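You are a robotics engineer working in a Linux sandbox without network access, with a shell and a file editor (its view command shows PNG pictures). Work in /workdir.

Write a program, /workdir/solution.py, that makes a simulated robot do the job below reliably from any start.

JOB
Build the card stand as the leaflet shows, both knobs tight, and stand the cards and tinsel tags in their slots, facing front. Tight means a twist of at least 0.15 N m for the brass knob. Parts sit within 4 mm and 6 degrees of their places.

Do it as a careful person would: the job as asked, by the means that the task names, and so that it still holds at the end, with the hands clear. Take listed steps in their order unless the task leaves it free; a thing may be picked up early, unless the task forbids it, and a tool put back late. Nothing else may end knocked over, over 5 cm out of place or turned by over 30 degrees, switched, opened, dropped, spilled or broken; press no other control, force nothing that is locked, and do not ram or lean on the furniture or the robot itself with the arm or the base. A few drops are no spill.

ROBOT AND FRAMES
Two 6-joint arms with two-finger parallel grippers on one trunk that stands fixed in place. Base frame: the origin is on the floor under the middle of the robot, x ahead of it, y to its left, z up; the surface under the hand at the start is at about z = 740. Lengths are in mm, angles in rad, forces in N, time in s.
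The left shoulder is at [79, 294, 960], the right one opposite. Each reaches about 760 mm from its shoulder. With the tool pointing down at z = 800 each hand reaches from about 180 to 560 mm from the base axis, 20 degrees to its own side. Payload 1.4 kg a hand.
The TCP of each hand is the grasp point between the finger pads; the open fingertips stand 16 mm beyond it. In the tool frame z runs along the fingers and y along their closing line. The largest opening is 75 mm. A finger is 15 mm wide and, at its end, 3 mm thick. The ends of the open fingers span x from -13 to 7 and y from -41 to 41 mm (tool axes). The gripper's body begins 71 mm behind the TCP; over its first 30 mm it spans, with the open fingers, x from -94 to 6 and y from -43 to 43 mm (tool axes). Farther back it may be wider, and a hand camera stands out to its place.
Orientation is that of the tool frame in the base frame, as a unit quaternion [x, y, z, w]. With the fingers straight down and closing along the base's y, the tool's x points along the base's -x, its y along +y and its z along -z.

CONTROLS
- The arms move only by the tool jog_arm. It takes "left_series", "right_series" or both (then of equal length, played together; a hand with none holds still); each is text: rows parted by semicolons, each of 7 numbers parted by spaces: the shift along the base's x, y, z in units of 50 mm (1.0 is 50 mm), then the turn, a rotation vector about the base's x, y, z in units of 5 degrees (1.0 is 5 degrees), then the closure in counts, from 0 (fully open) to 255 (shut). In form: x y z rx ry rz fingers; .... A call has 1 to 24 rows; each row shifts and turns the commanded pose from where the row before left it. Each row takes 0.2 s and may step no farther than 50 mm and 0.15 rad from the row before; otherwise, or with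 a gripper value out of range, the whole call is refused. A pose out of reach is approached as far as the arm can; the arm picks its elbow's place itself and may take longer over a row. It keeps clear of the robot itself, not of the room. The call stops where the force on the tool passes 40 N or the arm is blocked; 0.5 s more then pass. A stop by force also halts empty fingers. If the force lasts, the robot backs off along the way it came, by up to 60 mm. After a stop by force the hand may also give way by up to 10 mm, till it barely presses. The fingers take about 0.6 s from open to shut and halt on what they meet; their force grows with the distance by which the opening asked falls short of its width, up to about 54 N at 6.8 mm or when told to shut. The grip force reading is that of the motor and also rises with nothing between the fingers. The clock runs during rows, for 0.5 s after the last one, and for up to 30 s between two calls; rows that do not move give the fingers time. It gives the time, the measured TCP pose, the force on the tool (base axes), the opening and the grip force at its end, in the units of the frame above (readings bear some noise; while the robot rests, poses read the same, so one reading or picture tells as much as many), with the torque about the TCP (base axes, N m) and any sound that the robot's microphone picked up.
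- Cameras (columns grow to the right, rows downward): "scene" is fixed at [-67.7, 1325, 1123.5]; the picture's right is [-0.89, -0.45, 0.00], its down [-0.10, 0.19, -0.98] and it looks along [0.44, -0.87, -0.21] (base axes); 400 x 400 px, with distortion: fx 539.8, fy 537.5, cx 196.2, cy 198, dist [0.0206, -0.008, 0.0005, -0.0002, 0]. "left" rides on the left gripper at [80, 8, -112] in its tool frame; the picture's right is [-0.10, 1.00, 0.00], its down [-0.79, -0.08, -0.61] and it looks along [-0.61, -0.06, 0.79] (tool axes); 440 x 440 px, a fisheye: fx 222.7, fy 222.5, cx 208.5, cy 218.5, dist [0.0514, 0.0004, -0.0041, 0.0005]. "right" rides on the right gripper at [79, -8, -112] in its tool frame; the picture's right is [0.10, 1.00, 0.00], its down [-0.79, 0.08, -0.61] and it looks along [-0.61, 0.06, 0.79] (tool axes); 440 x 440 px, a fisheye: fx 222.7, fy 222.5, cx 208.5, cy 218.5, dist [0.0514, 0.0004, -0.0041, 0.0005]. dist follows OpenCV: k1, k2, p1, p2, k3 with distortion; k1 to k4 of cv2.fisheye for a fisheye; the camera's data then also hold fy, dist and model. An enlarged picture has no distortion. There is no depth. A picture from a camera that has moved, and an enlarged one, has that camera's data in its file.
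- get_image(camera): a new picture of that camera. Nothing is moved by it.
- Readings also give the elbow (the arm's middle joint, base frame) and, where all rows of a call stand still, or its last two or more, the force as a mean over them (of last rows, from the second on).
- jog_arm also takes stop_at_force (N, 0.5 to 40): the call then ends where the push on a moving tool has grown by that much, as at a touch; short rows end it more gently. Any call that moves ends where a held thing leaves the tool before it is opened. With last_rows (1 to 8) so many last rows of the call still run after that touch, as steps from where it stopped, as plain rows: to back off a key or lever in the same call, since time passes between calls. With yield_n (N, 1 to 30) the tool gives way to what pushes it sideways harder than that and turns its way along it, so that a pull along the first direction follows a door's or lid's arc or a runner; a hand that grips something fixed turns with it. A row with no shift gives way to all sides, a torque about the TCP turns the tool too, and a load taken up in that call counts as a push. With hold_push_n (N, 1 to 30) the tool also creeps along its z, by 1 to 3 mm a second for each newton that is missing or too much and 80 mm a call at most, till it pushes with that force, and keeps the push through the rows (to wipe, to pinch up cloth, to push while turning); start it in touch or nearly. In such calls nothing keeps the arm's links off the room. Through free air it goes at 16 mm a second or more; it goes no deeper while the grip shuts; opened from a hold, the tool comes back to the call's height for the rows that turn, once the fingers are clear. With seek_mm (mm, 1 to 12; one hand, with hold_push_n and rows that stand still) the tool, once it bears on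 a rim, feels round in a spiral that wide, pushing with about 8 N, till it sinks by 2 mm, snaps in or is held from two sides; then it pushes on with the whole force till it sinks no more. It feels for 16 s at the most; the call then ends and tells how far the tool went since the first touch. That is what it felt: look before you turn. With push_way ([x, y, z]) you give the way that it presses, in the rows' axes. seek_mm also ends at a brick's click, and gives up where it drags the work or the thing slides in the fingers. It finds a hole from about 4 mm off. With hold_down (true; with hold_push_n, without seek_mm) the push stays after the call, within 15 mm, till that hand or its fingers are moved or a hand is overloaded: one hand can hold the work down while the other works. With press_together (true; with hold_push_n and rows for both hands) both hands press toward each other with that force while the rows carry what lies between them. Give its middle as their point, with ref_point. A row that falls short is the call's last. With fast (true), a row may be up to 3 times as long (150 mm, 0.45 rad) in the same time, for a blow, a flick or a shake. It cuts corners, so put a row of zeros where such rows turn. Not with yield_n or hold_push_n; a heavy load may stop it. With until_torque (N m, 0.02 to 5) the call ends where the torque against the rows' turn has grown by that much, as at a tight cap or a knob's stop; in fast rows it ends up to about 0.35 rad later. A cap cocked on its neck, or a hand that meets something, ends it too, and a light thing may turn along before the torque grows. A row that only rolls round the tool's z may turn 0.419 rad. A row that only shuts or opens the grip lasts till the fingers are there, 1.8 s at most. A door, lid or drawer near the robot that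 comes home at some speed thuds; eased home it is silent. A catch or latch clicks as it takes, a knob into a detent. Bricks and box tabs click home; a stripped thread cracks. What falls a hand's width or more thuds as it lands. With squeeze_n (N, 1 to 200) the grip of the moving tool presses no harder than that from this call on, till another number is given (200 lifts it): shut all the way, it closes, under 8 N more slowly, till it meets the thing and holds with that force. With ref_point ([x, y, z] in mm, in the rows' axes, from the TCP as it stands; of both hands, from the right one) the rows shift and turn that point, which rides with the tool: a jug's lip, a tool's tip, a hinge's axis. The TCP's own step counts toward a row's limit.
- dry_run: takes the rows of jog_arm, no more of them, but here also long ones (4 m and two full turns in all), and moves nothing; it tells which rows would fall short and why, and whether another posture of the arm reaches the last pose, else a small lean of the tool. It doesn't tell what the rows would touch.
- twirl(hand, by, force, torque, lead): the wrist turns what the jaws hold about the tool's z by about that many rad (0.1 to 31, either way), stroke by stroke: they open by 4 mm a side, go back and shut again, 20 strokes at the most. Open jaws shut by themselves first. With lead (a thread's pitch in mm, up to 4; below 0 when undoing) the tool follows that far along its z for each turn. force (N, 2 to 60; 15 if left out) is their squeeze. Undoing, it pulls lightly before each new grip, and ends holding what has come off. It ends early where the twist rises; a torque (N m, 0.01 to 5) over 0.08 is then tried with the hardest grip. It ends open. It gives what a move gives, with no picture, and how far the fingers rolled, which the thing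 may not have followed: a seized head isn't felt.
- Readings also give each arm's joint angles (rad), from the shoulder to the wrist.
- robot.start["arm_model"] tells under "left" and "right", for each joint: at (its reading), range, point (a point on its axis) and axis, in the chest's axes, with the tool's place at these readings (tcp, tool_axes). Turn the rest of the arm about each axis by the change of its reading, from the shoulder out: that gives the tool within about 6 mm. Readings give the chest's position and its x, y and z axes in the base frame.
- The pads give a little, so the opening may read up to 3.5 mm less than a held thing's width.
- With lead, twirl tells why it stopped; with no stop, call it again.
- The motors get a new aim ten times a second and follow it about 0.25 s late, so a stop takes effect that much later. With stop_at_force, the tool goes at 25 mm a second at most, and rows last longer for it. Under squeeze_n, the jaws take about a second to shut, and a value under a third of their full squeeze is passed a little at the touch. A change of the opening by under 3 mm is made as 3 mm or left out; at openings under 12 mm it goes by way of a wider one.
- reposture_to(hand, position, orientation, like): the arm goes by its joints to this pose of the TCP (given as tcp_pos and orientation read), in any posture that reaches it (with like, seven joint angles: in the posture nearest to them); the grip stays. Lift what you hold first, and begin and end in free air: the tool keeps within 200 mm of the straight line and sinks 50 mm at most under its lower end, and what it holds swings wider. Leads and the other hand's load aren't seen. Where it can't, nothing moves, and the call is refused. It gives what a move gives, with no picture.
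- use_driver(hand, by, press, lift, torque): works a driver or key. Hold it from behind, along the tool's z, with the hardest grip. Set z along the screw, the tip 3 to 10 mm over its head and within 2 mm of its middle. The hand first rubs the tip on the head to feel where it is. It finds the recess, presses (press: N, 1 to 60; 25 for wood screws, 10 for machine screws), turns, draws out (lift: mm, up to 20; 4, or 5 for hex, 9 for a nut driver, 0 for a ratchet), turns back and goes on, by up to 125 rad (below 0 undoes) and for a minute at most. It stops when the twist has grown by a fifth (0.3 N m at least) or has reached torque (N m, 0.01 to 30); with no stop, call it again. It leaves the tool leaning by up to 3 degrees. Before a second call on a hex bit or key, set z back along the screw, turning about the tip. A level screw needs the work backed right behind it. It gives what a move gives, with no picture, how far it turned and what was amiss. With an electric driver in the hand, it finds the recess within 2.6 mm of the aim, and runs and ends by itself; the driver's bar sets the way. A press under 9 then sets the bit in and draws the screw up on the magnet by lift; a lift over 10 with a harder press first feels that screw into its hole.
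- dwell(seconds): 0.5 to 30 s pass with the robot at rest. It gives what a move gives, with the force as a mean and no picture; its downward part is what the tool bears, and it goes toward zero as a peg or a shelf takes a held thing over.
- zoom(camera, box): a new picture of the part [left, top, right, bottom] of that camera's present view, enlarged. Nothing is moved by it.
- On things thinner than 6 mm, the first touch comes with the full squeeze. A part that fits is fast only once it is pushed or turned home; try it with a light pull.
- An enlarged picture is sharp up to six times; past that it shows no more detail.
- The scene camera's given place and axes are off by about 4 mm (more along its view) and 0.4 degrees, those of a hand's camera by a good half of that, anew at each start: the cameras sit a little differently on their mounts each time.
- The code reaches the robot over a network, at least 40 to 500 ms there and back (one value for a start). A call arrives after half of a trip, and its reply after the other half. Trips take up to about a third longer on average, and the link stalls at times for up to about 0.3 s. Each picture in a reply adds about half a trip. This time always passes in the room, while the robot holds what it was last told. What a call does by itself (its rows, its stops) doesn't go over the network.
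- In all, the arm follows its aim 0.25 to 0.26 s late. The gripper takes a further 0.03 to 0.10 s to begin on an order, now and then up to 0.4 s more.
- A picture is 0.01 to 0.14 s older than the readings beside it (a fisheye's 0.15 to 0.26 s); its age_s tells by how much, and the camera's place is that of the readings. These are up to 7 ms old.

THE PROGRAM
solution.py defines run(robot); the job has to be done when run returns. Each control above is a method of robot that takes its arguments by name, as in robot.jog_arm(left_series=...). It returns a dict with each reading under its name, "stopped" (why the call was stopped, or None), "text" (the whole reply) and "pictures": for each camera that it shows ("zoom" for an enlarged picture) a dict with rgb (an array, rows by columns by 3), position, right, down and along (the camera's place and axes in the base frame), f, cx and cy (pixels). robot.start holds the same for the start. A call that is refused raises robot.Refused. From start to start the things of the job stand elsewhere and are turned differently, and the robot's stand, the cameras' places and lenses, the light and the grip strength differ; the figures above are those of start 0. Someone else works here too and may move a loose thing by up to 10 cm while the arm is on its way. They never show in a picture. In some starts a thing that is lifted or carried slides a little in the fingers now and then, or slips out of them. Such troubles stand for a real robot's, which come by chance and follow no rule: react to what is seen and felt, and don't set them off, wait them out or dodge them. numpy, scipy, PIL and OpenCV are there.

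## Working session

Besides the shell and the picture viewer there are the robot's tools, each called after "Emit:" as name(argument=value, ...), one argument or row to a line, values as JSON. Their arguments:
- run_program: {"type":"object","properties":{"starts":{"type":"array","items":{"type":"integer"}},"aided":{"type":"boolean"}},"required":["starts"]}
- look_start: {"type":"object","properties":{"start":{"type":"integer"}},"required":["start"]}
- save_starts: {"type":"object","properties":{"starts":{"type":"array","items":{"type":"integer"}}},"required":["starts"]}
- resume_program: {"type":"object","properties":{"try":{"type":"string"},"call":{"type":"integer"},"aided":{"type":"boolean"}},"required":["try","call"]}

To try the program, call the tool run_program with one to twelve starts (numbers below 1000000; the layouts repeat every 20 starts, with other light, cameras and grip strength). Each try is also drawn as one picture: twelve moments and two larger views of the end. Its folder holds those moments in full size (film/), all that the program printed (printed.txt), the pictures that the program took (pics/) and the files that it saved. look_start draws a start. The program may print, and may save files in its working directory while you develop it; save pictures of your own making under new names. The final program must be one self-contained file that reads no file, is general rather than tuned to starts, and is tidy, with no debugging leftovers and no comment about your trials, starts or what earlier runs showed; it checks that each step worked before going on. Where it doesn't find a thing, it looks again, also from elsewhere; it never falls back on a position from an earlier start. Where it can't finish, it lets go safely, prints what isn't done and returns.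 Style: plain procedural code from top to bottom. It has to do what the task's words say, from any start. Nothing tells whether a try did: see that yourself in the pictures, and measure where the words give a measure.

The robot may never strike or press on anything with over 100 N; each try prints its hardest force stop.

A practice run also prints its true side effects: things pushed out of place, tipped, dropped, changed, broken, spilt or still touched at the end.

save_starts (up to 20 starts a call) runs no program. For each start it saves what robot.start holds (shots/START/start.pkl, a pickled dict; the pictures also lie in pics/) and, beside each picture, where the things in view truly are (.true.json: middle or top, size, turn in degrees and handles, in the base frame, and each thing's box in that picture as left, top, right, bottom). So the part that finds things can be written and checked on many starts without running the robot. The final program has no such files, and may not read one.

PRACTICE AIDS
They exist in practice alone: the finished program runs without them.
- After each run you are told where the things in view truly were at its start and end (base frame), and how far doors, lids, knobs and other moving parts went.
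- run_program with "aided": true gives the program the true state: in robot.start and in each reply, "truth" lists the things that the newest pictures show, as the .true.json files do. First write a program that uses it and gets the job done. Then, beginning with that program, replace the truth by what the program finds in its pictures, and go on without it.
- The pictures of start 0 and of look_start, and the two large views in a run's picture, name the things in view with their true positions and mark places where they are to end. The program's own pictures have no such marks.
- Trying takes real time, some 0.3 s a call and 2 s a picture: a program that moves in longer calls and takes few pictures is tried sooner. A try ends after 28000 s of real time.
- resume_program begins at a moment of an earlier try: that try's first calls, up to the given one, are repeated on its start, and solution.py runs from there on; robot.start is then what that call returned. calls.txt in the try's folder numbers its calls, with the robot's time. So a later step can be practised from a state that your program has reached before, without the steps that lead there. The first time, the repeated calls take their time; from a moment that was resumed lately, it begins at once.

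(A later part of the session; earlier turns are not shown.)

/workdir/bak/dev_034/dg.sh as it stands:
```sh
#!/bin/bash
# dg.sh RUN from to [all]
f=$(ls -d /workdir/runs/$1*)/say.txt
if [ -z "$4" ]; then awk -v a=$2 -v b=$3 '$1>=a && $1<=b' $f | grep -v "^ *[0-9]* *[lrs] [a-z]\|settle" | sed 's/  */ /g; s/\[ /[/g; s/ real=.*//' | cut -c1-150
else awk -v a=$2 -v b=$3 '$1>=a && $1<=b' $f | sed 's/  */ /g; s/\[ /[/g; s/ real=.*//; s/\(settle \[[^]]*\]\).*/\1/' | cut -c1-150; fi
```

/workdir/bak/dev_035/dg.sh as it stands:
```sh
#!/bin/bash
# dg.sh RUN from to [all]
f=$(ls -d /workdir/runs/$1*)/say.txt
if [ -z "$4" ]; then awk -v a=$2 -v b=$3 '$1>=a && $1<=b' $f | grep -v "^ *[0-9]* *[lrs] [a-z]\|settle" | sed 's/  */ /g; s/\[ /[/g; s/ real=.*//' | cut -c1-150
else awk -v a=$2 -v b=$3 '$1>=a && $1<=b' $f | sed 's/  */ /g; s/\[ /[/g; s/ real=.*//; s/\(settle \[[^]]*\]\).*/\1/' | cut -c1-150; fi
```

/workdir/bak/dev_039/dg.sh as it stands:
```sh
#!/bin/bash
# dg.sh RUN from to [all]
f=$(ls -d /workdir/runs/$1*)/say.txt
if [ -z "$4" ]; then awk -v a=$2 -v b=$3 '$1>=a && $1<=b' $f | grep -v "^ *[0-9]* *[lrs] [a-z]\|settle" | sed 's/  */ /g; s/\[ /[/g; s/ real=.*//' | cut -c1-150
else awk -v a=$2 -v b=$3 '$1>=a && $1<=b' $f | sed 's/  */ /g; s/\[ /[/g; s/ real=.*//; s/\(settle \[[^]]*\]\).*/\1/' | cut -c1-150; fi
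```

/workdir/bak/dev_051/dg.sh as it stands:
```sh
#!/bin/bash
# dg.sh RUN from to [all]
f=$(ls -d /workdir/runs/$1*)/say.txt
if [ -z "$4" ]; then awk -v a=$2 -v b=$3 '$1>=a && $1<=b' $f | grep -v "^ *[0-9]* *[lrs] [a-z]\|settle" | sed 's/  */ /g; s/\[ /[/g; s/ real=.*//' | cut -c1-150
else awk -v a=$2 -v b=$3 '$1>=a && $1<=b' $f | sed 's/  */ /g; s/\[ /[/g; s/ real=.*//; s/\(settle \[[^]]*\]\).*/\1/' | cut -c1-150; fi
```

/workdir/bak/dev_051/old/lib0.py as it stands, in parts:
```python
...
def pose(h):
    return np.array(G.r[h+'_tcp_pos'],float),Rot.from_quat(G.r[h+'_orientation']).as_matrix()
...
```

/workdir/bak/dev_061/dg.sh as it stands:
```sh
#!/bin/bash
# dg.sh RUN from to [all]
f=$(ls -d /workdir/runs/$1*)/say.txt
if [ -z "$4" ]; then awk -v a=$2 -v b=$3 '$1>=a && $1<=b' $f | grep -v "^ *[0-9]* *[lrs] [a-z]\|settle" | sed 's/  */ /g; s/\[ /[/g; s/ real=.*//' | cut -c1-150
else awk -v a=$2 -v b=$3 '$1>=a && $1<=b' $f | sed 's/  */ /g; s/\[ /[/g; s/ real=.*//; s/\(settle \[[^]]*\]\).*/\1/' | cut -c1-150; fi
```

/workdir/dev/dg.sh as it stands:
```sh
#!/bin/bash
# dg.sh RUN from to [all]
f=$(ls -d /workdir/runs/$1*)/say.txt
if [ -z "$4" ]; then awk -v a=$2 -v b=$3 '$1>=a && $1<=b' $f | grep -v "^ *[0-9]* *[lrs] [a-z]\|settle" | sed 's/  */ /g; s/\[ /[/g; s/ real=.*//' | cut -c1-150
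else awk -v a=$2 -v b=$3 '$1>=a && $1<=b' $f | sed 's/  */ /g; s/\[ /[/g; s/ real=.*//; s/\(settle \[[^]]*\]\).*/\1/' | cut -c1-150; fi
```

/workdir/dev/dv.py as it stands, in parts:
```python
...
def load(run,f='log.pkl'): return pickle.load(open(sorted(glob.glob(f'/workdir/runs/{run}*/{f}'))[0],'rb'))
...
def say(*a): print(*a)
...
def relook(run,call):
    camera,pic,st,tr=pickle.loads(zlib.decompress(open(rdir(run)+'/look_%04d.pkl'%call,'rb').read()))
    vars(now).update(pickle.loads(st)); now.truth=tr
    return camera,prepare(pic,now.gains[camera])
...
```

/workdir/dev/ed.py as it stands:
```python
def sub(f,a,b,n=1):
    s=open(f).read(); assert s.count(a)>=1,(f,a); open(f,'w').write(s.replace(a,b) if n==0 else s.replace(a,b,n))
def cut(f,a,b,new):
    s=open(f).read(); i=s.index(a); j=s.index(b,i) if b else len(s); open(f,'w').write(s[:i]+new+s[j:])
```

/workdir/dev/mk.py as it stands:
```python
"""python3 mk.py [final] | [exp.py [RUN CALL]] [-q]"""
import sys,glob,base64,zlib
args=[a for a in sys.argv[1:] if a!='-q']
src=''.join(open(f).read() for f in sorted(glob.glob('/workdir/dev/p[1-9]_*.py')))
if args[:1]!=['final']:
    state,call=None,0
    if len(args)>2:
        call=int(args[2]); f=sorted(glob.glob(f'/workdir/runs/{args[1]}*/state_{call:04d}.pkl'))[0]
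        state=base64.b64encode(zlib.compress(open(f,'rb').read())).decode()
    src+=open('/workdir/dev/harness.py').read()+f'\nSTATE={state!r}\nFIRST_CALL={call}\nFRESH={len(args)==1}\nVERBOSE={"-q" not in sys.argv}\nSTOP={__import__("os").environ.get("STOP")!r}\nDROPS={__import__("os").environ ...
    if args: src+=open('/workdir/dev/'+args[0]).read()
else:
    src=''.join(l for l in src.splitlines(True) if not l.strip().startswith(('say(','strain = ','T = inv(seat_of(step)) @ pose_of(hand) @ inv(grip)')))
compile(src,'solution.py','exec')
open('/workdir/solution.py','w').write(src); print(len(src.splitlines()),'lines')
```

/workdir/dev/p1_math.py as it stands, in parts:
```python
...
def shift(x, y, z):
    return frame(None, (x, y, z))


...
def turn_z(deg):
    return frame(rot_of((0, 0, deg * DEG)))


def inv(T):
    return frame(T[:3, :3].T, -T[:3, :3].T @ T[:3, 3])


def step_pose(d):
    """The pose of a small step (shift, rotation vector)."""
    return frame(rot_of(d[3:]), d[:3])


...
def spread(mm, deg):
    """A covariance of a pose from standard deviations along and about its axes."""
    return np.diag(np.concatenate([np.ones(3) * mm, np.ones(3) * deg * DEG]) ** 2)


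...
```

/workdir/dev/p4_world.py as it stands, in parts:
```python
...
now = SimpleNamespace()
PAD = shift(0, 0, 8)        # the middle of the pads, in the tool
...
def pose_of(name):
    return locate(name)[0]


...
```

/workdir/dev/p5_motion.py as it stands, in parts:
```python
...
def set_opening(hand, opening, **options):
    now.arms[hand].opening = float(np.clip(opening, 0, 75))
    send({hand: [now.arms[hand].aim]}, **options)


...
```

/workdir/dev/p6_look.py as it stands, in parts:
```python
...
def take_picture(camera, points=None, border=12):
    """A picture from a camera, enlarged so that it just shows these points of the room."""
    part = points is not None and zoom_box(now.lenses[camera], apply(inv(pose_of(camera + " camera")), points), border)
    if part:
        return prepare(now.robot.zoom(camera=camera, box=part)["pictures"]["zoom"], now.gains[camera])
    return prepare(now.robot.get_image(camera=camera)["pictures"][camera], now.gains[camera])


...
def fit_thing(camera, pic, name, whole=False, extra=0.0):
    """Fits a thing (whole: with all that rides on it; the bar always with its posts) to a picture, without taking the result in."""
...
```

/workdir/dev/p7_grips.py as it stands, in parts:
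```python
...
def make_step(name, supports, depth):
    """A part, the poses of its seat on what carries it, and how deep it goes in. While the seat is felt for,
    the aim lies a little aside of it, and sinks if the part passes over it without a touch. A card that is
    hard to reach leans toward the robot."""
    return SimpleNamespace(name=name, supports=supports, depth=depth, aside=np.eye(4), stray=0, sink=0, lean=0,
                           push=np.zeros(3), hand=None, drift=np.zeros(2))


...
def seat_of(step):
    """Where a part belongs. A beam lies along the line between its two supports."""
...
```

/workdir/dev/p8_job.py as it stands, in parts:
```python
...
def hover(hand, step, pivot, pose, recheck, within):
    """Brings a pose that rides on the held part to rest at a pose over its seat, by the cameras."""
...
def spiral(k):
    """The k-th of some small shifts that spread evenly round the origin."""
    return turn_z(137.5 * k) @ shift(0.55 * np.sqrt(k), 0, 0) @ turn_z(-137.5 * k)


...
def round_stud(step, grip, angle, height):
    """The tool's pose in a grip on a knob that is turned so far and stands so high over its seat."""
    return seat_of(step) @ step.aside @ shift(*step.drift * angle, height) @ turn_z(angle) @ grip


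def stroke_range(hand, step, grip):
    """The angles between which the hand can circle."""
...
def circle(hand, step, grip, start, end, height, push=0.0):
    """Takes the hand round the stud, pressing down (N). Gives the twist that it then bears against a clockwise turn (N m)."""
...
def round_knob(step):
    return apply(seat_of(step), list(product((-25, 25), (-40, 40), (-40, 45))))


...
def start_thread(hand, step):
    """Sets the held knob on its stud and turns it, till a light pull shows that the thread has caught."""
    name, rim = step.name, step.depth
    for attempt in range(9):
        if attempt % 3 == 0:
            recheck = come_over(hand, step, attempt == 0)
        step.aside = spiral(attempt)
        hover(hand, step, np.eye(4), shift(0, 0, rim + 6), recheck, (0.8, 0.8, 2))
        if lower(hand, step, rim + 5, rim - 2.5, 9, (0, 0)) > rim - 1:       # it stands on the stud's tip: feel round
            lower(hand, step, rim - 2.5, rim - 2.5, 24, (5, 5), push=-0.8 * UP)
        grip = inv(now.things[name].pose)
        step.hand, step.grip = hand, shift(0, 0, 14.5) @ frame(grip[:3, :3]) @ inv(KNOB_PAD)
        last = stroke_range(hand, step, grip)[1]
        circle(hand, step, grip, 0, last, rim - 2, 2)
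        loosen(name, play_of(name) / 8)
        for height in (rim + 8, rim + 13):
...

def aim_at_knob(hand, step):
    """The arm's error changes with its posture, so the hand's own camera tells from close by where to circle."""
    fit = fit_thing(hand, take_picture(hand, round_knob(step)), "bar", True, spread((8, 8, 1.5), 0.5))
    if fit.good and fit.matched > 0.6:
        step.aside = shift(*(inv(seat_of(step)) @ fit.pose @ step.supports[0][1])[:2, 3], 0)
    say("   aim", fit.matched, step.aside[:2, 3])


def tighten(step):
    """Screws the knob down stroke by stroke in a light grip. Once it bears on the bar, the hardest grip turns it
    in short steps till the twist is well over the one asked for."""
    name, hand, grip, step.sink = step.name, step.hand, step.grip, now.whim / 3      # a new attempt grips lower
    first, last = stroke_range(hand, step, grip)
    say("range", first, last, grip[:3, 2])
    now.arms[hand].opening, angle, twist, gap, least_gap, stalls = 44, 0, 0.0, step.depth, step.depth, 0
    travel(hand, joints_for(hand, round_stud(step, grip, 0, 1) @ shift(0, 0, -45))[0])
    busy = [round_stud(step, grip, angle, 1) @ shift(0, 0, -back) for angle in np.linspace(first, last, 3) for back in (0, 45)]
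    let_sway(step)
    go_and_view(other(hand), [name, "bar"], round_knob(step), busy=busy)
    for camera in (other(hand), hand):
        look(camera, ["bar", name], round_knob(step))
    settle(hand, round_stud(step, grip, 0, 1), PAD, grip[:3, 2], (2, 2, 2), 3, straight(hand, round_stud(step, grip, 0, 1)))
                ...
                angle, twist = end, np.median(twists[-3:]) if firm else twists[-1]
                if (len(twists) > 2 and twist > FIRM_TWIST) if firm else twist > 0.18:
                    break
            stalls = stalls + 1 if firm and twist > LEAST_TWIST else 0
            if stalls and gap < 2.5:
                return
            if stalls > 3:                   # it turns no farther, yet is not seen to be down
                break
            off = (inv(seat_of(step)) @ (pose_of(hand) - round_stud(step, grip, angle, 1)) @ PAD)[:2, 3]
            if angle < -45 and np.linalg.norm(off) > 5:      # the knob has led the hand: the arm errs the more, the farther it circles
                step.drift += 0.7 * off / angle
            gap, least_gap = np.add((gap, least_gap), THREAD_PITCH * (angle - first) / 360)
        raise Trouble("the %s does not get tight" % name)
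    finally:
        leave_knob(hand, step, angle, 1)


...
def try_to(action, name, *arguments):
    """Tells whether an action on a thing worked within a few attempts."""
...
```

```bash
cd /workdir/dev; cat > _t.py <<'EOF'
exec(open('/workdir/dev/dv.py').read())
import re,glob
for run in sys.argv[1:]:
    L=open(glob.glob(f'/workdir/runs/{run}*/say.txt')[0]).read().splitlines(); cur=None; out=[]
    for l in L:
        if '== tighten' in l: cur=dict(name=l.split('tighten')[1].split('t=')[0].strip(),calls=[],aim=None); out.append(cur)
        elif '== do_step' in l or 'slide rack' in l or 'TROUBLE' in l: cur=None
        elif cur is not None:
            if ' aim ' in l: cur['aim']=np.array(l.split('[')[1].split(']')[0].split(),float)
            elif ' gap ' in l: cur['calls'].append((int(l.split()[0]),l.split()[2]))
    for c in out:
        rows=[]
        for call,cam in c['calls'][:14]:
            camera,pic=relook(run,call); step=now.steps[c['name']]
            if camera!=step.hand: continue
            fit=fit_thing(camera,pic,"bar",True,spread((8,8,1.5),0.5))
            s=(inv(seat_of(step))@fit.pose@step.supports[0][1])[:3,3]
            k=fit_thing(camera,pic,step.name,False,spread((8,8,4),2)); kk=(inv(seat_of(step))@k.pose)[:3,3]
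            rows.append([*s[:2],fit.matched,*(kk-s)[:2]])
        if rows:
            r=np.array(rows); print(run[-3:],c['name'],'aim0',c['aim'],'first',r[0,:2],'med',np.median(r[:,:2],0),'maxdev',np.abs(r[:,:2]-np.median(r[:,:2],0)).max(0),'m',r[:,2].min().round(2),'k-b',np.median(r[:,3:],0),np.abs(r[:,3:]).max().round(1),flush=True)
EOF
time python3 _t.py 063_start168 063_start169 063_start170 063_start171 063_start172 063_start173 063_start174 063_start175 063_start176 063_start177 063_start178 063_start179 2>&1 | sed 's/  */ /g; s/\[ /[/g'
```

```text
168 knob 0 aim0 [0.4 1.8] first [-0.31 1.65] med [-0.31 1.65] maxdev [1.85 1.77] m 0.66 k-b [-0.57 -1.45] 3.8
168 knob 1 aim0 [-1.2 1.9] first [0.49 -1.75] med [-0.02 -2.87] maxdev [1.03 9.31] m 0.69 k-b [-0.09 0.87] 11.2
169 knob 0 aim0 [0.3 2. ] first [-0.09 -0.82] med [0.39 -0.15] maxdev [0.9 1.27] m 0.67 k-b [-0.78 -0.95] 1.6
169 knob 1 aim0 [1.1 2.2] first [-0.66 -0.22] med [2.32 0.35] maxdev [3.15 0.76] m 0.63 k-b [-3.6 0.18] 4.3
169 knob 1 aim0 [2.8 1.3] first [-0.14 0.12] med [0.29 -0.21] maxdev [0.44 0.33] m 0.74 k-b [-1.34 0.3 ] 1.9
170 knob 0 aim0 [1. 1.8] first [0.55 -0.68] med [0.3 -0.51] maxdev [2.91 1.58] m 0.74 k-b [0.94 0.26] 1.5
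170 knob 1 aim0 [-1.2 1.9] first [-0.01 -1.32] med [0.22 -1.87] maxdev [0.43 1.71] m 0.77 k-b [0.09 -0.01] 1.7
171 knob 0 aim0 [0.5 2. ] first [0.23 -0.41] med [0.65 0.72] maxdev [1.07 1.13] m 0.65 k-b [1.43 0.21] 2.0
171 knob 1 aim0 [-1.6 1.8] first [0.42 -0.27] med [-0.53 0.22] maxdev [0.94 1.55] m 0.77 k-b [-0.52 -0.64] 1.9
172 knob 0 aim0 [2.3 2.1] first [1.03 -0.4 ] med [0.89 -0.51] maxdev [1.96 1.35] m 0.72 k-b [0.7 0.79] 1.9
172 knob 1 aim0 [-1.1 3.7] first [9.11 -10.82] med [4.6 -8.44] maxdev [4.5 2.38] m 0.71 k-b [-1.86 -1.92] 2.4
172 knob 1 aim0 [-0.3 3.7] first [5.55 -8.25] med [5.55 -8.25] maxdev [0. 0.] m 0.82 k-b [-1.38 -2.04] 2.0
172 knob 1 aim0 [-0.8 3.1] first [3.91 -5.31] med [3.91 -5.31] maxdev [0. 0.] m 0.79 k-b [0.4 -2.06] 2.1
172 knob 1 aim0 [-1.9 2.3] first [3.82 -5.58] med [3.82 -5.58] maxdev [0. 0.] m 0.9 k-b [0.25 -1.22] 1.2
172 knob 1 aim0 [-4.2 2. ] first [-2.71 -1.96] med [-2.71 -1.96] maxdev [0. 0.] m 0.8 k-b [0.21 -2.61] 2.6
172 knob 1 aim0 [22.1 -1.9] first [27.93 -5.93] med [27.93 -5.93] maxdev [0. 0.] m 0.72 k-b [-34.73 16.55] 34.7
172 knob 1 aim0 [8.7 4.9] first [4.49 -2.09] med [4.49 -2.09] maxdev [0. 0.] m 0.86 k-b [-0.89 -2.38] 2.4
173 knob 0 aim0 [0.8 1.8] first [0.99 -0.36] med [1.84 1.14] maxdev [0.85 1.5 ] m 0.6 k-b [-0.05 -1.36] 2.3
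173 knob 1 aim0 [1.9 1.4] first [-0.14 -1.01] med [2.31 -0.41] maxdev [2.45 0.6 ] m 0.7 k-b [-2.79 0.05] 3.5
174 knob 0 aim0 [0.4 2.6] first [0.04 0.39] med [-0.6 0.25] maxdev [1.09 0.4 ] m 0.77 k-b [-1.13 -0.8 ] 2.4
174 knob 1 aim0 [0.3 1.6] first [0.48 -0.01] med [1.33 1.42] maxdev [1.04 1.55] m 0.64 k-b [-1.36 -2.97] 4.9
175 knob 0 aim0 [-0.1 0.3] first [0.62 -1.84] med [1.46 -0.72] maxdev [0.84 1.12] m 0.68 k-b [-1.37 -1.85] 2.9
175 knob 1 aim0 [-1.6 3.2] first [-0.09 0.44] med [0.47 2.54] maxdev [1.14 6.22] m 0.79 k-b [-0.06 -1.69] 7.9
176 knob 0 aim0 [0.6 2.3] first [0.69 0.19] med [1.15 0.68] maxdev [0.97 1.06] m 0.65 k-b [0.1 -1.23] 2.7
176 knob 1 aim0 [-0.7 2.6] first [0.26 -0.95] med [0.65 -0.95] maxdev [0.39 0.62] m 0.72 k-b [-0.16 0. ] 0.4
177 knob 0 aim0 [1.6 2.2] first [0.19 -1.02] med [0.43 -0.86] maxdev [1.72 0.93] m 0.66 k-b [-1.49 -1.23] 2.4
177 knob 1 aim0 [0.4 3.3] first [0.11 -1.11] med [-0.63 -1.6 ] maxdev [0.74 1.09] m 0.79 k-b [-0.71 0.74] 1.2
178 knob 0 aim0 [0. 2.3] first [-1.01 -1.2 ] med [-1.21 -0.68] maxdev [0.5 0.85] m 0.76 k-b [-0.85 -1.64] 2.0
178 knob 1 aim0 [0.3 2.5] first [-1.15 -0.08] med [1.34 0.08] maxdev [3.87 0.53] m 0.57 k-b [-1.71 0.91] 5.0
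179 knob 0 aim0 [1.8 2.7] first [0.81 0.56] med [0.81 0.56] maxdev [1.29 1.59] m 0.67 k-b [0.1 -0.52] 1.8
179 knob 1 aim0 [-0.2 2.2] first [-0.33 -1.62] med [-0.89 -0.24] maxdev [0.59 1.67] m 0.76 k-b [-0.26 -2.12] 2.2
179 knob 1 aim0 [-1.3 2.1] first [-1.38 -1.3 ] med [-1.41 -1.22] maxdev [0.03 0.09] m 0.79 k-b [-0.2 -0.53] 0.6
real	0m27.057s
user	0m51.910s
sys	0m0.973s
```

```bash
cd /workdir/dev; cat > _e.py <<'EOF'
from ed import sub
sub('p7_grips.py', "drift=np.zeros(2))", "aims={0: np.zeros(2)})")
sub('p8_job.py', """    return seat_of(step) @ step.aside @ shift(*step.drift * angle, height) @ turn_z(angle) @ grip
""", """    angles = sorted(step.aims)
    x, y = (np.interp(angle, angles, row) for row in np.transpose([step.aims[known] for known in angles]))
    return seat_of(step) @ step.aside @ shift(x, y, height) @ turn_z(angle) @ grip
""")
sub('p8_job.py', '''def aim_at_knob(hand, step):
    """The arm's error changes with its posture, so the hand's own camera tells from close by where to circle."""
    fit = fit_thing(hand, take_picture(hand, round_knob(step)), "bar", True, spread((8, 8, 1.5), 0.5))
    if fit.good and fit.matched > 0.6:
        step.aside = shift(*(inv(seat_of(step)) @ fit.pose @ step.supports[0][1])[:2, 3], 0)
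    say("   aim", fit.matched, step.aside[:2, 3])
''', '''def aim_at_knob(hand, step, angle):
    """The arm's error changes with its posture, so the hand's own camera tells from close by where to aim at this angle."""
    pic = take_picture(hand, round_knob(step))
    bar, knob = fit_thing(hand, pic, "bar", True, spread((8, 8, 1.5), 0.5)), fit_thing(hand, pic, step.name, extra=spread((8, 8, 4), 2))
    seen = np.array([(inv(seat_of(step)) @ pose)[:2, 3] for pose in (bar.pose @ step.supports[0][1], knob.pose)])
    if bar.good and knob.good and np.linalg.norm(seen[0] - seen[1]) < 5:
        step.aims[angle] = seen.mean(0)
    say("   aim", angle, seen[0], seen[1], "m%.2f m%.2f" % (bar.matched, knob.matched), step.aims.get(angle))
''')
sub('p8_job.py', """    first, last = stroke_range(hand, step, grip)
    say("range\"""", """    step.aside, step.aims = np.eye(4), {0: np.zeros(2)}
    first, last = stroke_range(hand, step, grip)
    say("range\"""")
sub('p8_job.py', """    aim_at_knob(hand, step)
    try:
        for stroke in range(45):
            set_opening(hand, 42)
            circle(hand, step, grip, angle, first, 1)
            if stroke % 3 == 0 or twist > 0.18:
""", """    aim_at_knob(hand, step, 0)
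    try:
        for end in (last / 2, last):
            circle(hand, step, grip, angle, end, 1)
            angle = end
            aim_at_knob(hand, step, angle)
        for stroke in range(45):
            set_opening(hand, 42)
            circle(hand, step, grip, angle, first, 1)
            if stroke % 6 == 0:
                aim_at_knob(hand, step, first)
            if stroke % 3 == 0 or twist > 0.18:
""")
sub('p8_job.py', """            off = (inv(seat_of(step)) @ (pose_of(hand) - round_stud(step, grip, angle, 1)) @ PAD)[:2, 3]
            if angle < -45 and np.linalg.norm(off) > 5:      # the knob has led the hand: the arm errs the more, the farther it circles
                step.drift += 0.7 * off / angle
""", "")
sub('p8_job.py', """        step.aside = spiral(attempt)
        hover(hand, step, np.eye(4), shift(0, 0, rim + 6)""", """        step.aside, step.aims = spiral(attempt), {0: np.zeros(2)}
        hover(hand, step, np.eye(4), shift(0, 0, rim + 6)""")
EOF
python3 _e.py; sed -n 258,268p p7_grips.py; cat > x8.py <<'EOF'
def experiment():
    step = now.steps["knob 1"]
    for s in now.steps.values():
        s.aims = {0: np.zeros(2)}
    print(try_to(do_step, "knob 1", step))
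EOF
sed -n '/^def tighten/,/^# -----/p' p8_job.py; python3 mk.py x8.py 063_start172 520
```

```text
def make_step(name, supports, depth):
    """A part, the poses of its seat on what carries it, and how deep it goes in. While the seat is felt for,
    the aim lies a little aside of it, and sinks if the part passes over it without a touch. A card that is
    hard to reach leans toward the robot."""
    return SimpleNamespace(name=name, supports=supports, depth=depth, aside=np.eye(4), stray=0, sink=0, lean=0,
                           push=np.zeros(3), hand=None, aims={0: np.zeros(2)})


def leaflet_steps():
    steps = [make_step("side %d" % k, [("base", shift(-18.3, y, SIDE_FOOT) @ turn_z(90))], 22 - SIDE_FOOT)
def tighten(step):
    """Screws the knob down stroke by stroke in a light grip. Once it bears on the bar, the hardest grip turns it
    in short steps till the twist is well over the one asked for."""
    name, hand, grip, step.sink = step.name, step.hand, step.grip, now.whim / 3      # a new attempt grips lower
    step.aside, step.aims = np.eye(4), {0: np.zeros(2)}
    first, last = stroke_range(hand, step, grip)
    say("range", first, last, grip[:3, 2])
    now.arms[hand].opening, angle, twist, gap, least_gap, stalls = 44, 0, 0.0, step.depth, step.depth, 0
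    travel(hand, joints_for(hand, round_stud(step, grip, 0, 1) @ shift(0, 0, -45))[0])
    busy = [round_stud(step, grip, angle, 1) @ shift(0, 0, -back) for angle in np.linspace(first, last, 3) for back in (0, 45)]
    let_sway(step)
    go_and_view(other(hand), [name, "bar"], round_knob(step), busy=busy)
    for camera in (other(hand), hand):
        look(camera, ["bar", name], round_knob(step))
    settle(hand, round_stud(step, grip, 0, 1), PAD, grip[:3, 2], (2, 2, 2), 3, straight(hand, round_stud(step, grip, 0, 1)))
    aim_at_knob(hand, step, 0)
    try:
        for end in (last / 2, last):
            circle(hand, step, grip, angle, end, 1)
            angle = end
            aim_at_knob(hand, step, angle)
        for stroke in range(45):
            set_opening(hand, 42)
            circle(hand, step, grip, angle, first, 1)
            if stroke % 6 == 0:
                aim_at_knob(hand, step, first)
            if stroke % 3 == 0 or twist > 0.18:
                gap = min(knob_gaps(step) or [gap], key=lambda seen: abs(seen - gap))
                now.things[name].pose[2, 3] = step.supports[0][1][2, 3] + np.clip(gap, 0, step.depth)
            angle, least_gap = first, min(least_gap, gap + 0.3)
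            goal, firm, twists = round_stud(step, grip, first, 1), twist > 0.18 or least_gap < 0, []
            if np.linalg.norm(miss(hand, goal, PAD)[:3]) > 2.5:
                settle(hand, goal, PAD, -UP, (2, 2, 2), 3)
            set_opening(hand, 0, squeeze_n=200 if firm else 15)
            if now.reply[hand + "_width"] < 18:
                raise Trouble("the %s is not on its stud" % name)
            for end in np.linspace(first, last, 12 if firm else 5 if gap < 1.8 else 2)[1:]:
                twists.append(circle(hand, step, grip, angle, end, 1, 1.5))
                angle, twist = end, np.median(twists[-3:]) if firm else twists[-1]
                if (len(twists) > 2 and twist > FIRM_TWIST) if firm else twist > 0.18:
                    break
            stalls = stalls + 1 if firm and twist > LEAST_TWIST else 0
            if stalls and gap < 2.5:
                return
            if stalls > 3:                   # it turns no farther, yet is not seen to be down
                break
            gap, least_gap = np.add((gap, least_gap), THREAD_PITCH * (angle - first) / 360)
        raise Trouble("the %s does not get tight" % name)
    finally:
        leave_knob(hand, step, angle, 1)


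# ---------------------------------------------------------------- one step of the leaflet
2647 lines
```

Emit:
resume_program(
  try="063_start172",
  call=520,
)

```text
start 172: the program ran to its end; ended at 1422 s after 152 calls; force stops 0; side effects: none; picture: runs/065_start172/film.png
truly, at the start (base frame, mm): stand base middle [484.0, 24.0, 768.0], turned -87.0 degrees; stepped side middle [304.0, -377.0, 804.0], turned -92.0 degrees; stepped side middle [384.0, -380.0, 804.0], turned -92.0 degrees; red rail middle [428.0, 299.0, 770.0], turned 0.0 degrees; green rail middle [462.0, 474.0, 763.0], turned -147.0 degrees; blue rail middle [428.0, 247.0, 770.0], turned 0.0 degrees; post middle [287.0, 50.0, 753.0], turned 78.0 degrees; post middle [330.0, 41.0, 753.0], turned 78.0 degrees; top bar middle [428.0, 351.0, 767.0], turned 0.0 degrees; tinsel tag middle [328.0, -255.0, 795.0], turned -92.0 degrees; tinsel tag middle [371.0, -256.0, 795.0], turned -92.0 degrees; tinsel tag middle [457.0, -259.0, 795.0], turned -92.0 degrees; tinsel tag middle [543.0, -262.0, 795.0], turned -92.0 degrees; tinsel tag middle [285.0, -253.0, 795.0], turned -92.0 degrees; tinsel tag middle [414.0, -258.0, 795.0], turned -92.0 degrees; tinsel tag middle [500.0, -260.0, 795.0], turned -92.0 degrees
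truly, at the end (base frame, mm): stand base middle [472.0, -4.0, 768.0], turned -88.0 degrees; stepped side middle [449.0, 113.0, 806.0], turned 2.0 degrees; stepped side middle [458.0, -122.0, 806.0], turned 2.0 degrees; red rail middle [414.0, -6.0, 787.0], turned -88.0 degrees; green rail middle [453.0, -4.0, 825.0], turned 92.0 degrees; blue rail middle [494.0, -3.0, 863.0], turned -88.0 degrees; post middle [532.0, 146.0, 865.0], turned -89.0 degrees; post middle [544.0, -149.0, 865.0], turned 1.0 degrees; top bar middle [537.0, -2.0, 946.0], turned -88.0 degrees; tinsel tag middle [328.0, -255.0, 795.0], turned -92.0 degrees; tinsel tag middle [371.0, -256.0, 795.0], turned -92.0 degrees; tinsel tag middle [457.0, -259.0, 795.0], turned -92.0 degrees; tinsel tag middle [543.0, -262.0, 795.0], turned -92.0 degrees; tinsel tag middle [285.0, -253.0, 795.0], turned -92.0 degrees; tinsel tag middle [414.0, -258.0, 795.0], turned -92.0 degrees; tinsel tag middle [500.0, -260.0, 795.0], turned -92.0 degrees
True
```

```bash
cd /workdir/dev; ./dg.sh 065_start172 0 2000 | grep -v "circle 25\|gap l" | cut -c1-110 | head -70
```

```text
 520 == do_step knob 1 t=1100
 520 == tighten knob 1 t=1100
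 520 range 25 -90 [0.3 0.4 -0.9]
 526 aim 0 [-0.7 4.3] [-1.8 3.3] m0.76 m0.98 [-1.2 3.8]
 527 circle -45 [-2.7 4.4 2.2] ang -44.5 j6 0.04 0.01 44.0 
 528 aim -45.0 [5.5 3.3] [2.6 2.7] m0.69 m0.97 [4.1 3. ]
 529 circle -90 [5.6 5. 4.9] ang -89.4 j6 0.04 0.07 44.0 
 530 aim -90 [10.6 -10.2] [6.4 -8.2] m0.67 m0.98 [8.5 -9.2]
 533 aim 25 [8.5 -11.3] [7. -13.] m0.79 m0.83 [7.8 -12.2]
 535 gap r [-2.3 -1.8 5. ] -0.5 ['m0.29 w18', 'm0.44 w41'] [7.2]
 538 circle -90 [9.1 -8.5 0.9] ang -89.4 j6 0.07 0.04 24.4 
 545 circle -90 [6.3 -7.8 1.2] ang -89.5 j6 0.03 0.08 24.6 
 550 circle -90 [8.2 -7.3 1.3] ang -89.5 j6 0.03 0.06 24.4 
 554 gap r [-3.4 -0.3 4.4] -0.5 ['m0.34 w14', 'm0.58 w27'] [5.9]
 557 circle -90 [6.5 -7.7 1. ] ang -89.2 j6 0.06 0.07 24.6 
 562 circle -90 [6.9 -9.1 1.3] ang -89.6 j6 0.04 0.08 24.4 
 567 circle -90 [8.5 -7.4 5.9] ang -89.2 j6 0.06 0.06 24.6 
 570 aim 25 [13.2 -16.3] [-15.8 0.7] m0.76 m0.35 [7.8 -12.2]
 572 gap r [-1.5 -1.9 1.5] -0.5 ['m0.28 w13', 'm0.62 w30'] [5.]
 575 circle -90 [8.2 -9.4 1.3] ang -89.7 j6 0.04 0.08 24.2 
 580 circle -90 [7.3 -8.2 1.1] ang -89.3 j6 0.07 0.1 24.6 
 585 circle -90 [7.7 -8.8 1.2] ang -89.5 j6 0.06 0.07 24.4 
 589 gap r [-1.2 -0.5 6.9] -0.5 ['m0.34 w12', 'm0.55 w26'] [4.2]
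 594 circle -90 [6.7 -7.9 1. ] ang -89.2 j6 0.08 0.11 24.6 
 599 circle -90 [7.6 -7.1 1.5] ang -89.3 j6 0.05 0.07 24.4 
 604 circle -90 [8.9 -8.5 4.1] ang -89.5 j6 0.06 0.05 24.5 
 607 aim 25 [13.9 -16.4] [-11.9 9.4] m0.80 m0.41 [7.8 -12.2]
 609 gap r [-4.8 -0.1 -1.3] -0.5 ['m0.28 w14', 'm0.55 w31'] [3.4]
 614 circle -90 [7.8 -8.3 1.3] ang -89.5 j6 0.04 0.04 24.4 
 619 circle -90 [7.2 -8.5 1.1] ang -89.7 j6 0.03 0.09 24.6 
 624 circle -90 [6.3 -8. 1.1] ang -89.3 j6 0.07 0.05 24.4 
 628 gap r [-0.9 -0.7 3.4] -0.5 ['m0.18 w12', 'm0.61 w31'] [2.5]
 631 circle -90 [5.9 -7.5 1.5] ang -89.2 j6 0.06 0.06 24.5 
 636 circle -90 [8. -8.4 3.8] ang -89.9 j6 0.02 0.07 24.4 
 641 circle -90 [7.4 -7. 4. ] ang -89.2 j6 0.05 0.07 24.5 
 644 aim 25 [14. -16.1] [-4.4 9.1] m0.76 m0.37 [7.8 -12.2]
 646 gap r [-4.2 -2.4 1.8] -0.5 ['m0.28 w15', 'm0.61 w34'] [1.6]
 649 circle -4 [-4. 3.5 1.3] ang -3.3 j6 0.03 0.07 24.4 
 650 circle -32 [-2.9 2.5 0.7] ang -31.8 j6 0.06 0.12 24.4 
 651 circle -61 [-0.5 1.4 0.4] ang -59.8 j6 0.08 0.2 24.6 
 655 gap r [-0.4 -0.6 0.8] -0.5 ['m0.21 w13', 'm0.44 w29'] [1.9]
 658 circle 15 [-0.4 -5.1 -0.9] ang 17.4 j6 0.25 0.59 24.5 
 659 circle 4 [-2.6 1.3 0.9] ang 6.1 j6 0.17 0.24 24.1 
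 660 circle -6 [-4.2 3.3 0.4] ang -4.5 j6 0.17 0.28 23.9 
 661 circle -17 [-3.3 2.9 0.5] ang -14.9 j6 0.16 0.33 23.9 
 662 circle -27 [-3.1 2.5 0.6] ang -25.1 j6 0.19 0.28 23.9 
 663 circle -38 [-3.1 2.4 -0.1] ang -36.0 j6 0.15 0.35 23.9 
 664 circle -48 [-2.5 1.9 -0.3] ang -45.9 j6 0.18 0.37 23.9 
 665 circle -59 [-1.7 0.6 -0.2] ang -56.1 j6 0.19 0.43 23.9 
 666 circle -69 [-1.6 0.7 -0.1] ang -66.2 j6 0.20 0.36 23.9 
 667 circle -80 [3.1 -3.4 0.7] ang -77.0 j6 0.21 0.4 23.7 
 668 circle -90 [6.8 -8.4 1.5] ang -87.7 j6 0.23 0.47 23.8 
 671 circle 0 [2.9 3. 7.5] ang -0.7 j6 -0.06 -0.06 43.7 
 672 == end t=1422
```

```bash
cd /workdir/dev; cat > _e.py <<'EOF'
from ed import sub
sub('p8_job.py', '''    pic = take_picture(hand, round_knob(step))
    bar, knob = fit_thing(hand, pic, "bar", True, spread((8, 8, 1.5), 0.5)), fit_thing(hand, pic, step.name, extra=spread((8, 8, 4), 2))
    seen = np.array([(inv(seat_of(step)) @ pose)[:2, 3] for pose in (bar.pose @ step.supports[0][1], knob.pose)])
    if bar.good and knob.good and np.linalg.norm(seen[0] - seen[1]) < 5:
''', '''    pic, thing = take_picture(hand, round_knob(step)), now.things["bar"]
    bar, rest = fit_thing(hand, pic, "bar", True, spread((8, 8, 1.5), 0.5)), thing.pose
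    thing.pose = rest @ step_pose(bar.step)
    knob = fit_thing(hand, pic, step.name, extra=spread((6, 6, 4), 2))
    thing.pose = rest
    seen = np.array([(inv(seat_of(step)) @ pose)[:2, 3] for pose in (bar.pose @ step.supports[0][1], knob.pose)])
    if bar.good and knob.matched > 0.6 and np.linalg.norm(seen[0] - seen[1]) < 5:
''')
EOF
python3 _e.py; cat > _t.py <<'EOF'
exec(open('/workdir/dev/dv.py').read())
import re,glob
tot=ok=0
for run in sys.argv[1:]:
    L=open(glob.glob(f'/workdir/runs/{run}*/say.txt')[0]).read().splitlines(); cur=None; out=[]
    for l in L:
        if '== tighten' in l: cur=dict(name=l.split('tighten')[1].split('t=')[0].strip(),calls=[]); out.append(cur)
        elif '== do_step' in l or 'slide rack' in l or 'TROUBLE' in l: cur=None
        elif cur is not None and (' gap ' in l or ' aim ' in l): cur['calls'].append(int(l.split()[0]))
    for c in out:
        rows=[]
        for call in c['calls'][:30]:
            camera,pic=relook(run,call); step=now.steps[c['name']]
            if camera!=step.hand: continue
            take_picture=lambda *a: pic
            say=lambda *a: None
            step.aims={}; aim_at_knob(camera,step,1); tot+=1; ok+=len(step.aims)
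            rows.append('%.0f,%.0f'%tuple(step.aims[1]) if step.aims else '--')
        if rows: print(run[-3:],c['name'],' | '.join(rows),flush=True)
print(ok,tot)
EOF
python3 mk.py; time python3 _t.py 065_start172 063_start168 063_start169 063_start170 063_start171 063_start173 063_start174 063_start175 063_start176 063_start177 063_start178 063_start179 2>&1 | sed 's/-0\b/0/g'
```

```text
2645 lines
172 knob 1 -1,4 | 5,3 | -- | 8,-12 | 8,-11 | 13,-16 | 13,-17 | 13,-17 | -- | 13,-17 | 13,-17 | 12,-16 | 13,-17 | -- | 13,-16
168 knob 0 0,2 | -1,1 | -1,0 | 0,2 | -1,1 | 0,2 | -1,0 | -1,0
168 knob 1 -1,2 | 0,-1 | 0,-1 | 0,-1 | 0,-2 | -- | 0,-3 | 0,-3 | -1,-2 | -1,-2
169 knob 0 0,2 | 0,-1 | 0,0 | 0,0 | 0,-1 | 1,-1 | 0,-1 | 0,-1
169 knob 1 1,3 | -1,0 | -1,0 | 1,1 | 0,0 | 2,1 | 3,1 | 1,0 | 0,1
169 knob 1 3,2 | -1,0 | 0,0
170 knob 0 1,2 | 1,-1 | 1,0 | 1,0 | 1,0 | 0,0 | 1,0 | 2,0
170 knob 1 -1,2 | 0,-1 | 0,-3 | 0,-2 | 0,-3 | 1,-2 | 0,-2 | 0,-1 | 1,-2
171 knob 0 1,2 | 1,0 | 1,0 | 1,0 | 2,0 | 1,1 | 1,1 | 1,0
171 knob 1 -2,2 | 0,0 | -1,1 | -1,0 | -1,-1 | 0,0 | -1,1 | -1,1 | 0,1 | 0,1
173 knob 0 1,2 | 1,0 | 2,0 | 2,1 | 2,1 | 2,0 | 2,1 | 2,0
173 knob 1 1,2 | -1,-1 | 0,0 | 1,0 | 1,0 | 1,0 | 1,0 | 2,0 | 1,0 | 1,0
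174 knob 0 0,2 | 0,0 | -1,0 | -1,0 | 0,0 | -1,0 | -1,0 | -1,0 | -2,-1
174 knob 1 0,1 | 0,0 | 0,0 | 1,-1 | 1,0 | -- | 1,0 | 1,1 | 1,1
175 knob 0 -1,0 | 0,-2 | 1,-2 | 1,-1 | 1,-2 | 1,-1 | 1,-2 | 1,-1 | 1,-2
175 knob 1 -2,3 | 0,0 | 0,1 | 0,3 | -- | -- | 0,2 | 0,2 | 1,2 | -1,2
176 knob 0 1,2 | 1,0 | 1,0 | 1,0 | 2,1 | 1,0 | 1,1 | 1,0 | 1,0
176 knob 1 -1,3 | 0,-1 | 1,-1 | 1,-1 | 1,-1 | 0,-1 | 1,-1 | 0,-1 | 1,-1 | 0,-1 | 0,-1
177 knob 0 1,2 | 0,-1 | 1,-1 | 0,-1 | 1,-1 | 0,-1 | 0,-1 | 0,-1 | 0,-2
177 knob 1 0,4 | 0,-1 | -1,-1 | -1,-1 | -1,-2 | -1,-2 | -1,-2 | -1,-1
178 knob 0 -1,1 | -1,-1 | -2,-2 | -2,-1 | -1,-2 | -2,-1 | -2,-1 | -2,-2
178 knob 1 0,3 | -1,0 | 1,0 | 1,1 | -2,1 | -1,0 | 0,1 | 1,1 | -3,1 | -2,0
179 knob 0 2,3 | 1,0 | 1,0 | 1,1 | 1,0 | 1,0 | 1,-1 | 1,1 | 1,0
179 knob 1 0,1 | -1,-3 | -1,-2 | -1,-1 | -1,-1 | -1,-1 | -2,-1 | -1,-1 | -1,-1 | -1,-1 | -1,-2
179 knob 1 -1,2 | -2,-1 | -2,-1
214 221
real	0m32.004s
user	1m1.330s
sys	0m1.262s
```

```bash
cd /workdir/dev; grep -h "STOPPED\|TROUBLE" /workdir/runs/063_start174/say.txt /workdir/runs/063_start168/say.txt /workdir/runs/063_start179/say.txt /workdir/runs/063_start171/say.txt /workdir/runs/063_start177/say.txt | cut -c1-200; grep -n -i "force" /workdir/runs/063_start174/calls.txt | head -5 | cut -c1-200; python3 - <<'EOF'
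import pickle,numpy as np
L=pickle.load(open('/workdir/runs/063_start174/log.pkl','rb'))
for c,n,kw,r in L:
    f=[np.linalg.norm(r[h+'_contact_force']) for h in ('left','right') if h+'_contact_force' in r]
    if r.get('stopped') or (f and max(f)>22): print(c,n,np.round(f,1),r.get('stopped'),{k:v for k,v in kw.items() if 'series' not in k})
EOF
```

```text
1021 STOPPED stopped in row 24 (right hand): the force on the tool passed its limit at 40 N (the readings are from after the stop); the commanded pose is now the measured one
1024 TROUBLE rack the rack does not slide
  27 STOPPED stopped in row 8 (left hand): the force on the tool changed by as much as was asked; the commanded pose now lies on the row's line, as far along as the tool got
  33 TROUBLE side 0 the base does not slide
 659 TROUBLE knob 1 the knob 1 does not get tight
 889 TROUBLE yellow card the yellow card does not sit right
 739 TROUBLE navy card the navy card does not sit right
1021 jog_arm [0.7 0.8] stopped in row 24 (right hand): the force on the tool passed its limit at 40 N (the readings are from after the stop); the commanded pose is now the measured one {'stop_at_force': 25}
```

```bash
cd /workdir/dev; ./dg.sh 063_start174 1005 1047 all | cut -c1-130; ./dg.sh 063_start168 14 50 all | cut -c1-130; ./dg.sh 063_start179 625 690 | grep -v "circle 2[05]" | cut -c1-90 | head -44
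```

```text
1005 r base m0.66 w219.7 c0.50 [2.1 -0.7 0.9 | 0.2 -0.6 0.1] 
1005 r tag 3 m0.96 w27.8 c0.16 [-1.1 -0.7 0.5 | -0.0 -0.3 0.2] 
1005 == do_step tag 3 t=2280
1005 seated? tag 3 [-0.1 0.1 0.2 | 0.0 -0.7 -0.2] [0.2 0.2]
1005 refind tag 5
1006 r base m0.70 w168.6 c0.50 [0.7 0.1 -0.1 | 0.1 0.1 -0.0] 
1006 r tag 5 m0.93 w32.3 c0.20 [-0.7 -0.3 0.1 | 0.2 0.0 -0.0] 
1006 == do_step tag 5 t=2280
1006 seated? tag 5 [-0.4 0.8 0.2 | -0.3 -0.7 -0.7] [0.4 -0. ]
1006 refind tag 1
1007 l base m0.82 w187.0 c0.37 [1.1 1.1 -0.1 | 0.2 -0.3 0.2] 
1007 l tag 1 m0.99 w26.9 c0.58 [-1.5 -0.2 1.1 | 0.2 -0.4 0.1] 
1007 == do_step tag 1 t=2280
1007 seated? tag 1 [-0.3 -0.0 0.2 | -0.1 -2.9 0.4] [0.3 0.1]
1007 refind tag 2
1008 r base m0.68 w203.3 c0.67 [0.9 -0.9 0.3 | -0.1 -0.8 -0.7] 
1008 r tag 2 m0.93 w32.9 c0.59 [-1.4 -0.2 0.5 | -0.3 -1.3 0.5] 
1008 == do_step tag 2 t=2280
1008 seated? tag 2 [-0.6 -0.6 0.1 | -0.2 -1.2 -0.1] [0.2 -0.1]
1008 refind tag 4
1009 r base m0.72 w196.9 c0.65 [0.5 0.9 0.3 | 0.2 -0.2 0.3] 
1009 r tag 4 m0.90 w33.7 c0.59 [-1.7 0.7 0.2 | -0.1 -0.5 -0.2] 
1009 == do_step tag 4 t=2280
1009 seated? tag 4 [-0.1 -0.1 0.3 | -0.1 -0.6 -0.3] [0.3 0.2]
1009 refind tag 6
1010 r base m0.74 w120.8 c0.70 [1.6 -0.7 -0.0 | 0.1 -0.2 -0.0] 
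1010 r tag 6 m0.88 w26.4 c0.58 [0.4 -0.0 0.1 | -0.2 1.5 -0.3] 
1010 == do_step tag 6 t=2280
1010 seated? tag 6 [-0.1 -0.1 0.0 | 0.0 -2.5 -0.5] [-0. 0.]
1010 slide rack [array([239.4, -430.9]), array([393.1, -429.3])]
1012 close look 0.94488116020005 [-0.5 0.5 0.8 | -0.2 -0.0 0.1]
1013 settle [-0.5 0.1 -0.9 | -0.3 -0.2 0.2]
1014 settle [-0.9 1.3 -0.4 | -0.0 -0.1 0.0]
1015 settle [-0.1 -0.2 -0.3 | -0.1 -0.1 0.0]
1018 short {'right': array([0.4, -2.5, 6.5])} 69.9 [-2.7, -1.4, -6.5]
1019 short {'right': array([2.5, -2.6, 2.2])} 69.9 [1.8, 0.0, -9.9]
1020 short {'right': array([3.5, -2. , 0.7])} 69.9 [0.7, -0.7, -9.6]
1021 STOPPED stopped in row 24 (right hand): the force on the tool passed its limit at 40 N (the readings are from after the stop)
1024 TROUBLE rack the rack does not slide
1024 refind base
1026 r base m0.78 w216.4 c0.48 [-0.1 1.2 -0.3 | -0.1 -0.2 0.4] 
1026 refind rack
1028 r base m0.84 w129.9 c0.57 [2.7 -1.2 -0.2 | -0.2 -0.2 -0.5] 
1028 r rack m0.91 w51.2 c0.90 [-30.8 -2.1 -1.1 | 0.4 -0.1 -0.2] 
1028 slide rack [array([312.2, -434.8]), array([393.1, -429.3])]
1030 close look 0.8462417199809121 [-1.5 1.8 -0.3 | 0.0 0.1 -0.3]
1031 settle [-3.2 16.1 -4.2 | -2.9 -0.7 -0.2]
1032 settle [-0.3 0.7 0.8 | -0.4 -0.1 0.2]
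1033 settle [-0.7 -1.0 0.8 | 0.3 0.1 0.2]
1036 short {'right': array([0.1, -2.5, 8. ])} 69.9 [0.5, -0.5, -8.0]
1037 short {'right': array([3.6, -1.4, 4.8])} 69.9 [1.7, 0.0, -10.3]
1038 short {'right': array([5.2, -1. , 2.3])} 69.9 [0.9, 0.5, -9.9]
1039 short {'right': array([5.4, -0.4, 0.8])} 69.9 [0.8, -0.2, -9.8]
1040 short {'right': array([0.7, 1.3, 1.3])} 70.2 [-5.4, 0.7, -9.1]
1043 refind rack
1045 r base m0.83 w174.0 c0.50 [1.0 -0.5 -0.1 | -0.1 -0.1 0.0] 
1045 r rack m0.97 w44.5 c0.92 [-1.3 -2.8 0.6 | 0.5 0.2 -0.2] 
1047 == end t=2383
 14 l base m0.83 w60.4 c0.87 [4.6 1.4 1.1 | 0.2 -0.1 -0.3] 
 16 r base m0.86 w67.7 c0.85 [1.6 2.5 3.4 | 0.5 0.0 -0.1] 
 16 slide base [array([474.3, 42.6])]
 18 close look 0.7754845080103318 [1.2 2.6 1.6 | -0.0 -0.3 -0.1]
 20 close look 0.8095606870680481 [0.9 -1.8 0.3 | -0.0 -0.0 -0.2]
 21 settle [0.6 0.4 0.4 | -0.1 0.1 -0.2]
 22 settle [1.4 0.6 0.2 | -0.1 0.2 -0.2]
 24 settle [0.4 0.4 0.4 | 0.1 0.1 -0.1]
 25 settle [0.4 1.4 0.3 | -0.1 0.0 0.0]
 27 STOPPED stopped in row 8 (left hand): the force on the tool changed by as much as was asked; the commanded pose now lies on th
 33 TROUBLE side 0 the base does not slide
 33 refind base
 35 r base m0.87 w72.8 c0.84 [-0.7 3.4 0.5 | 0.2 0.3 5.7] 
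 35 refind side 0
 37 r base m0.00 w 0.0 c0.50 [0.0 0.0 0.0 | 0.0 0.0 0.0] BAD
 37 r rack m0.88 w233.3 c0.66 [-2.7 -3.2 2.0 | -0.3 0.1 -0.2] 
 37 r side 0 m0.86 w36.8 c0.58 [-0.2 0.4 0.5 | -0.1 -0.2 -0.1] 
 37 == do_step side 0 t=60
 39 r rack m0.80 w141.2 c0.82 [-4.9 3.1 -1.0 | 0.0 0.9 0.3] 
 39 r side 0 m0.90 w48.8 c0.91 [-0.3 0.4 0.5 | -0.1 0.2 0.3] 
 39 close_on right side 0 pad [0. -40. 94.] z [0. 0.3 -1. ]
 40 settle [-1.2 0.6 -1.5 | 0.0 -0.5 -0.2]
 41 settle [-1.2 1.6 -2.4 | -0.5 -0.4 -0.0]
 42 settle [0.0 -0.9 0.7 | 0.3 0.1 0.2]
 44 glide [2.2 -0.9 34.3 | -0.4 -0.2 0.1] [-60.1 -61.2] [-2.0, 0.1, -1.6]
 44 hand_over right
 47 r side 0 m0.89 w65.7 c0.87 [-1.9 1.3 -0.5 | 0.1 -0.1 0.0] 
 48 l side 0 m0.81 w50.2 c0.81 [2.5 -0.6 2.1 | 0.0 0.0 0.1] 
 48 close_on left side 0 pad [0. -8. 56.] z [0. -0.9 -0.5]
 49 settle [-1.1 0.5 -3.0 | -0.5 -0.5 -0.3]
 50 settle [-0.3 -1.3 0.0 | 0.2 -0.1 0.1]
 626 circle 33 [-1.5 1.2 1.9] ang 35.8 j6 0.27 0.46 23.8 
 628 circle 8 [-0.1 3.1 2.2] ang 11.5 j6 0.26 0.5 23.9 
 630 circle 45 [4.5 1.5 5.8] ang 44.4 j6 -0.05 -0.03 41.9 
 631 gap l [-0.2 0.9 2.8] -0.2 ['m1.00 w14', 'm0.72 w47'] [2.5]
 632 gap r [0.1 0.3 1. ] -0.7 ['m1.00 w15', 'm0.81 w50'] [2.5 1.2]
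 635 circle 33 [-1.7 1.8 0.1] ang 37.7 j6 0.42 0.79 23.9 
 637 circle 8 [-1. 1.8 0.5] ang 12.6 j6 0.36 0.66 23.8 
 639 circle 45 [1.9 2.2 3.5] ang 44.4 j6 -0.08 -0.04 41.8 
 640 gap l [0.1 -0.5 2.4] -0.2 ['m1.00 w15', 'm0.78 w47'] [2.5]
 641 gap r [0.4 -0.2 1.5] -0.7 ['m0.91 w17', 'm0.85 w47'] [2.5 1.3]
 644 circle 33 [-1.7 2.8 1.9] ang 35.1 j6 0.20 0.36 23.9 
 646 circle 8 [-0.1 4.1 2. ] ang 12.5 j6 0.34 0.65 23.8 
 648 circle 45 [4.7 0.9 4.8] ang 44.5 j6 -0.01 -0.04 41.8 
 649 gap l [-0. -0.8 2.3] -0.2 ['m1.00 w15', 'm0.80 w47'] [2.5]
 650 gap r [0.5 -0.1 1.5] -0.7 ['m0.84 w17', 'm0.81 w51'] [2.5 1.2]
 653 circle 33 [-2.1 2.9 -0.4] ang 35.2 j6 0.20 0.36 23.9 
 655 circle 8 [-0.2 3.9 -0.2] ang 12.4 j6 0.35 0.6 23.8 
 658 circle 0 [-2.3 3.3 1.8] ang 0.9 j6 0.06 0.04 43.7 
 659 TROUBLE knob 1 the knob 1 does not get tight
 659 refind base
 660 refind knob 1
 661 == do_step knob 1 t=1683
 661 == tighten knob 1 t=1683
 661 range 50 -90 [0.2 0.2 -1. ]
 666 aim 0.7358029781608486 [-1.3 2.1]
 668 circle 50 [3.5 0.1 3.8] ang 49.6 j6 -0.02 0.0 43.7 
 669 gap l [-0.1 0.3 2.6] -0.2 ['m1.00 w15', 'm0.82 w44'] [2.5]
 670 gap r [0.3 -0.1 1.3] -0.7 ['m1.00 w16', 'm0.84 w49'] [2.5 1.1]
 673 circle -90 [-1.2 -1.3 -0.1] ang -89.1 j6 0.11 0.13 24.7 
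 675 circle 50 [4.4 2. 5.1] ang 49.6 j6 -0.02 -0.06 41.6 
 678 circle -90 [-0.5 -2.1 0.9] ang -88.6 j6 0.16 0.15 24.7 
 680 circle 50 [3.5 1.6 4.5] ang 49.4 j6 -0.05 -0.05 42.5 
 683 circle 15 [-1.1 2.8 0.4] ang 16.5 j6 0.11 0.17 24.1 
 684 circle -20 [1. 3.1 0.8] ang -18.6 j6 0.11 0.18 24.3 
 685 circle -55 [1.1 -0.3 0.3] ang -53.7 j6 0.13 0.16 24.5 
 686 circle -90 [-0.6 -1.7 -0.1] ang -88.8 j6 0.13 0.24 24.7 
 688 circle 50 [3.4 1.2 5.3] ang 49.4 j6 -0.04 -0.03 42.5 
 689 gap l [-0.4 2.4 3.1] -0.2 ['m1.00 w15', 'm0.76 w45'] [2.5]
 690 gap r [0.3 0.1 1.1] -0.7 ['m1.00 w17', 'm0.84 w47'] [2.5 1.1]
```

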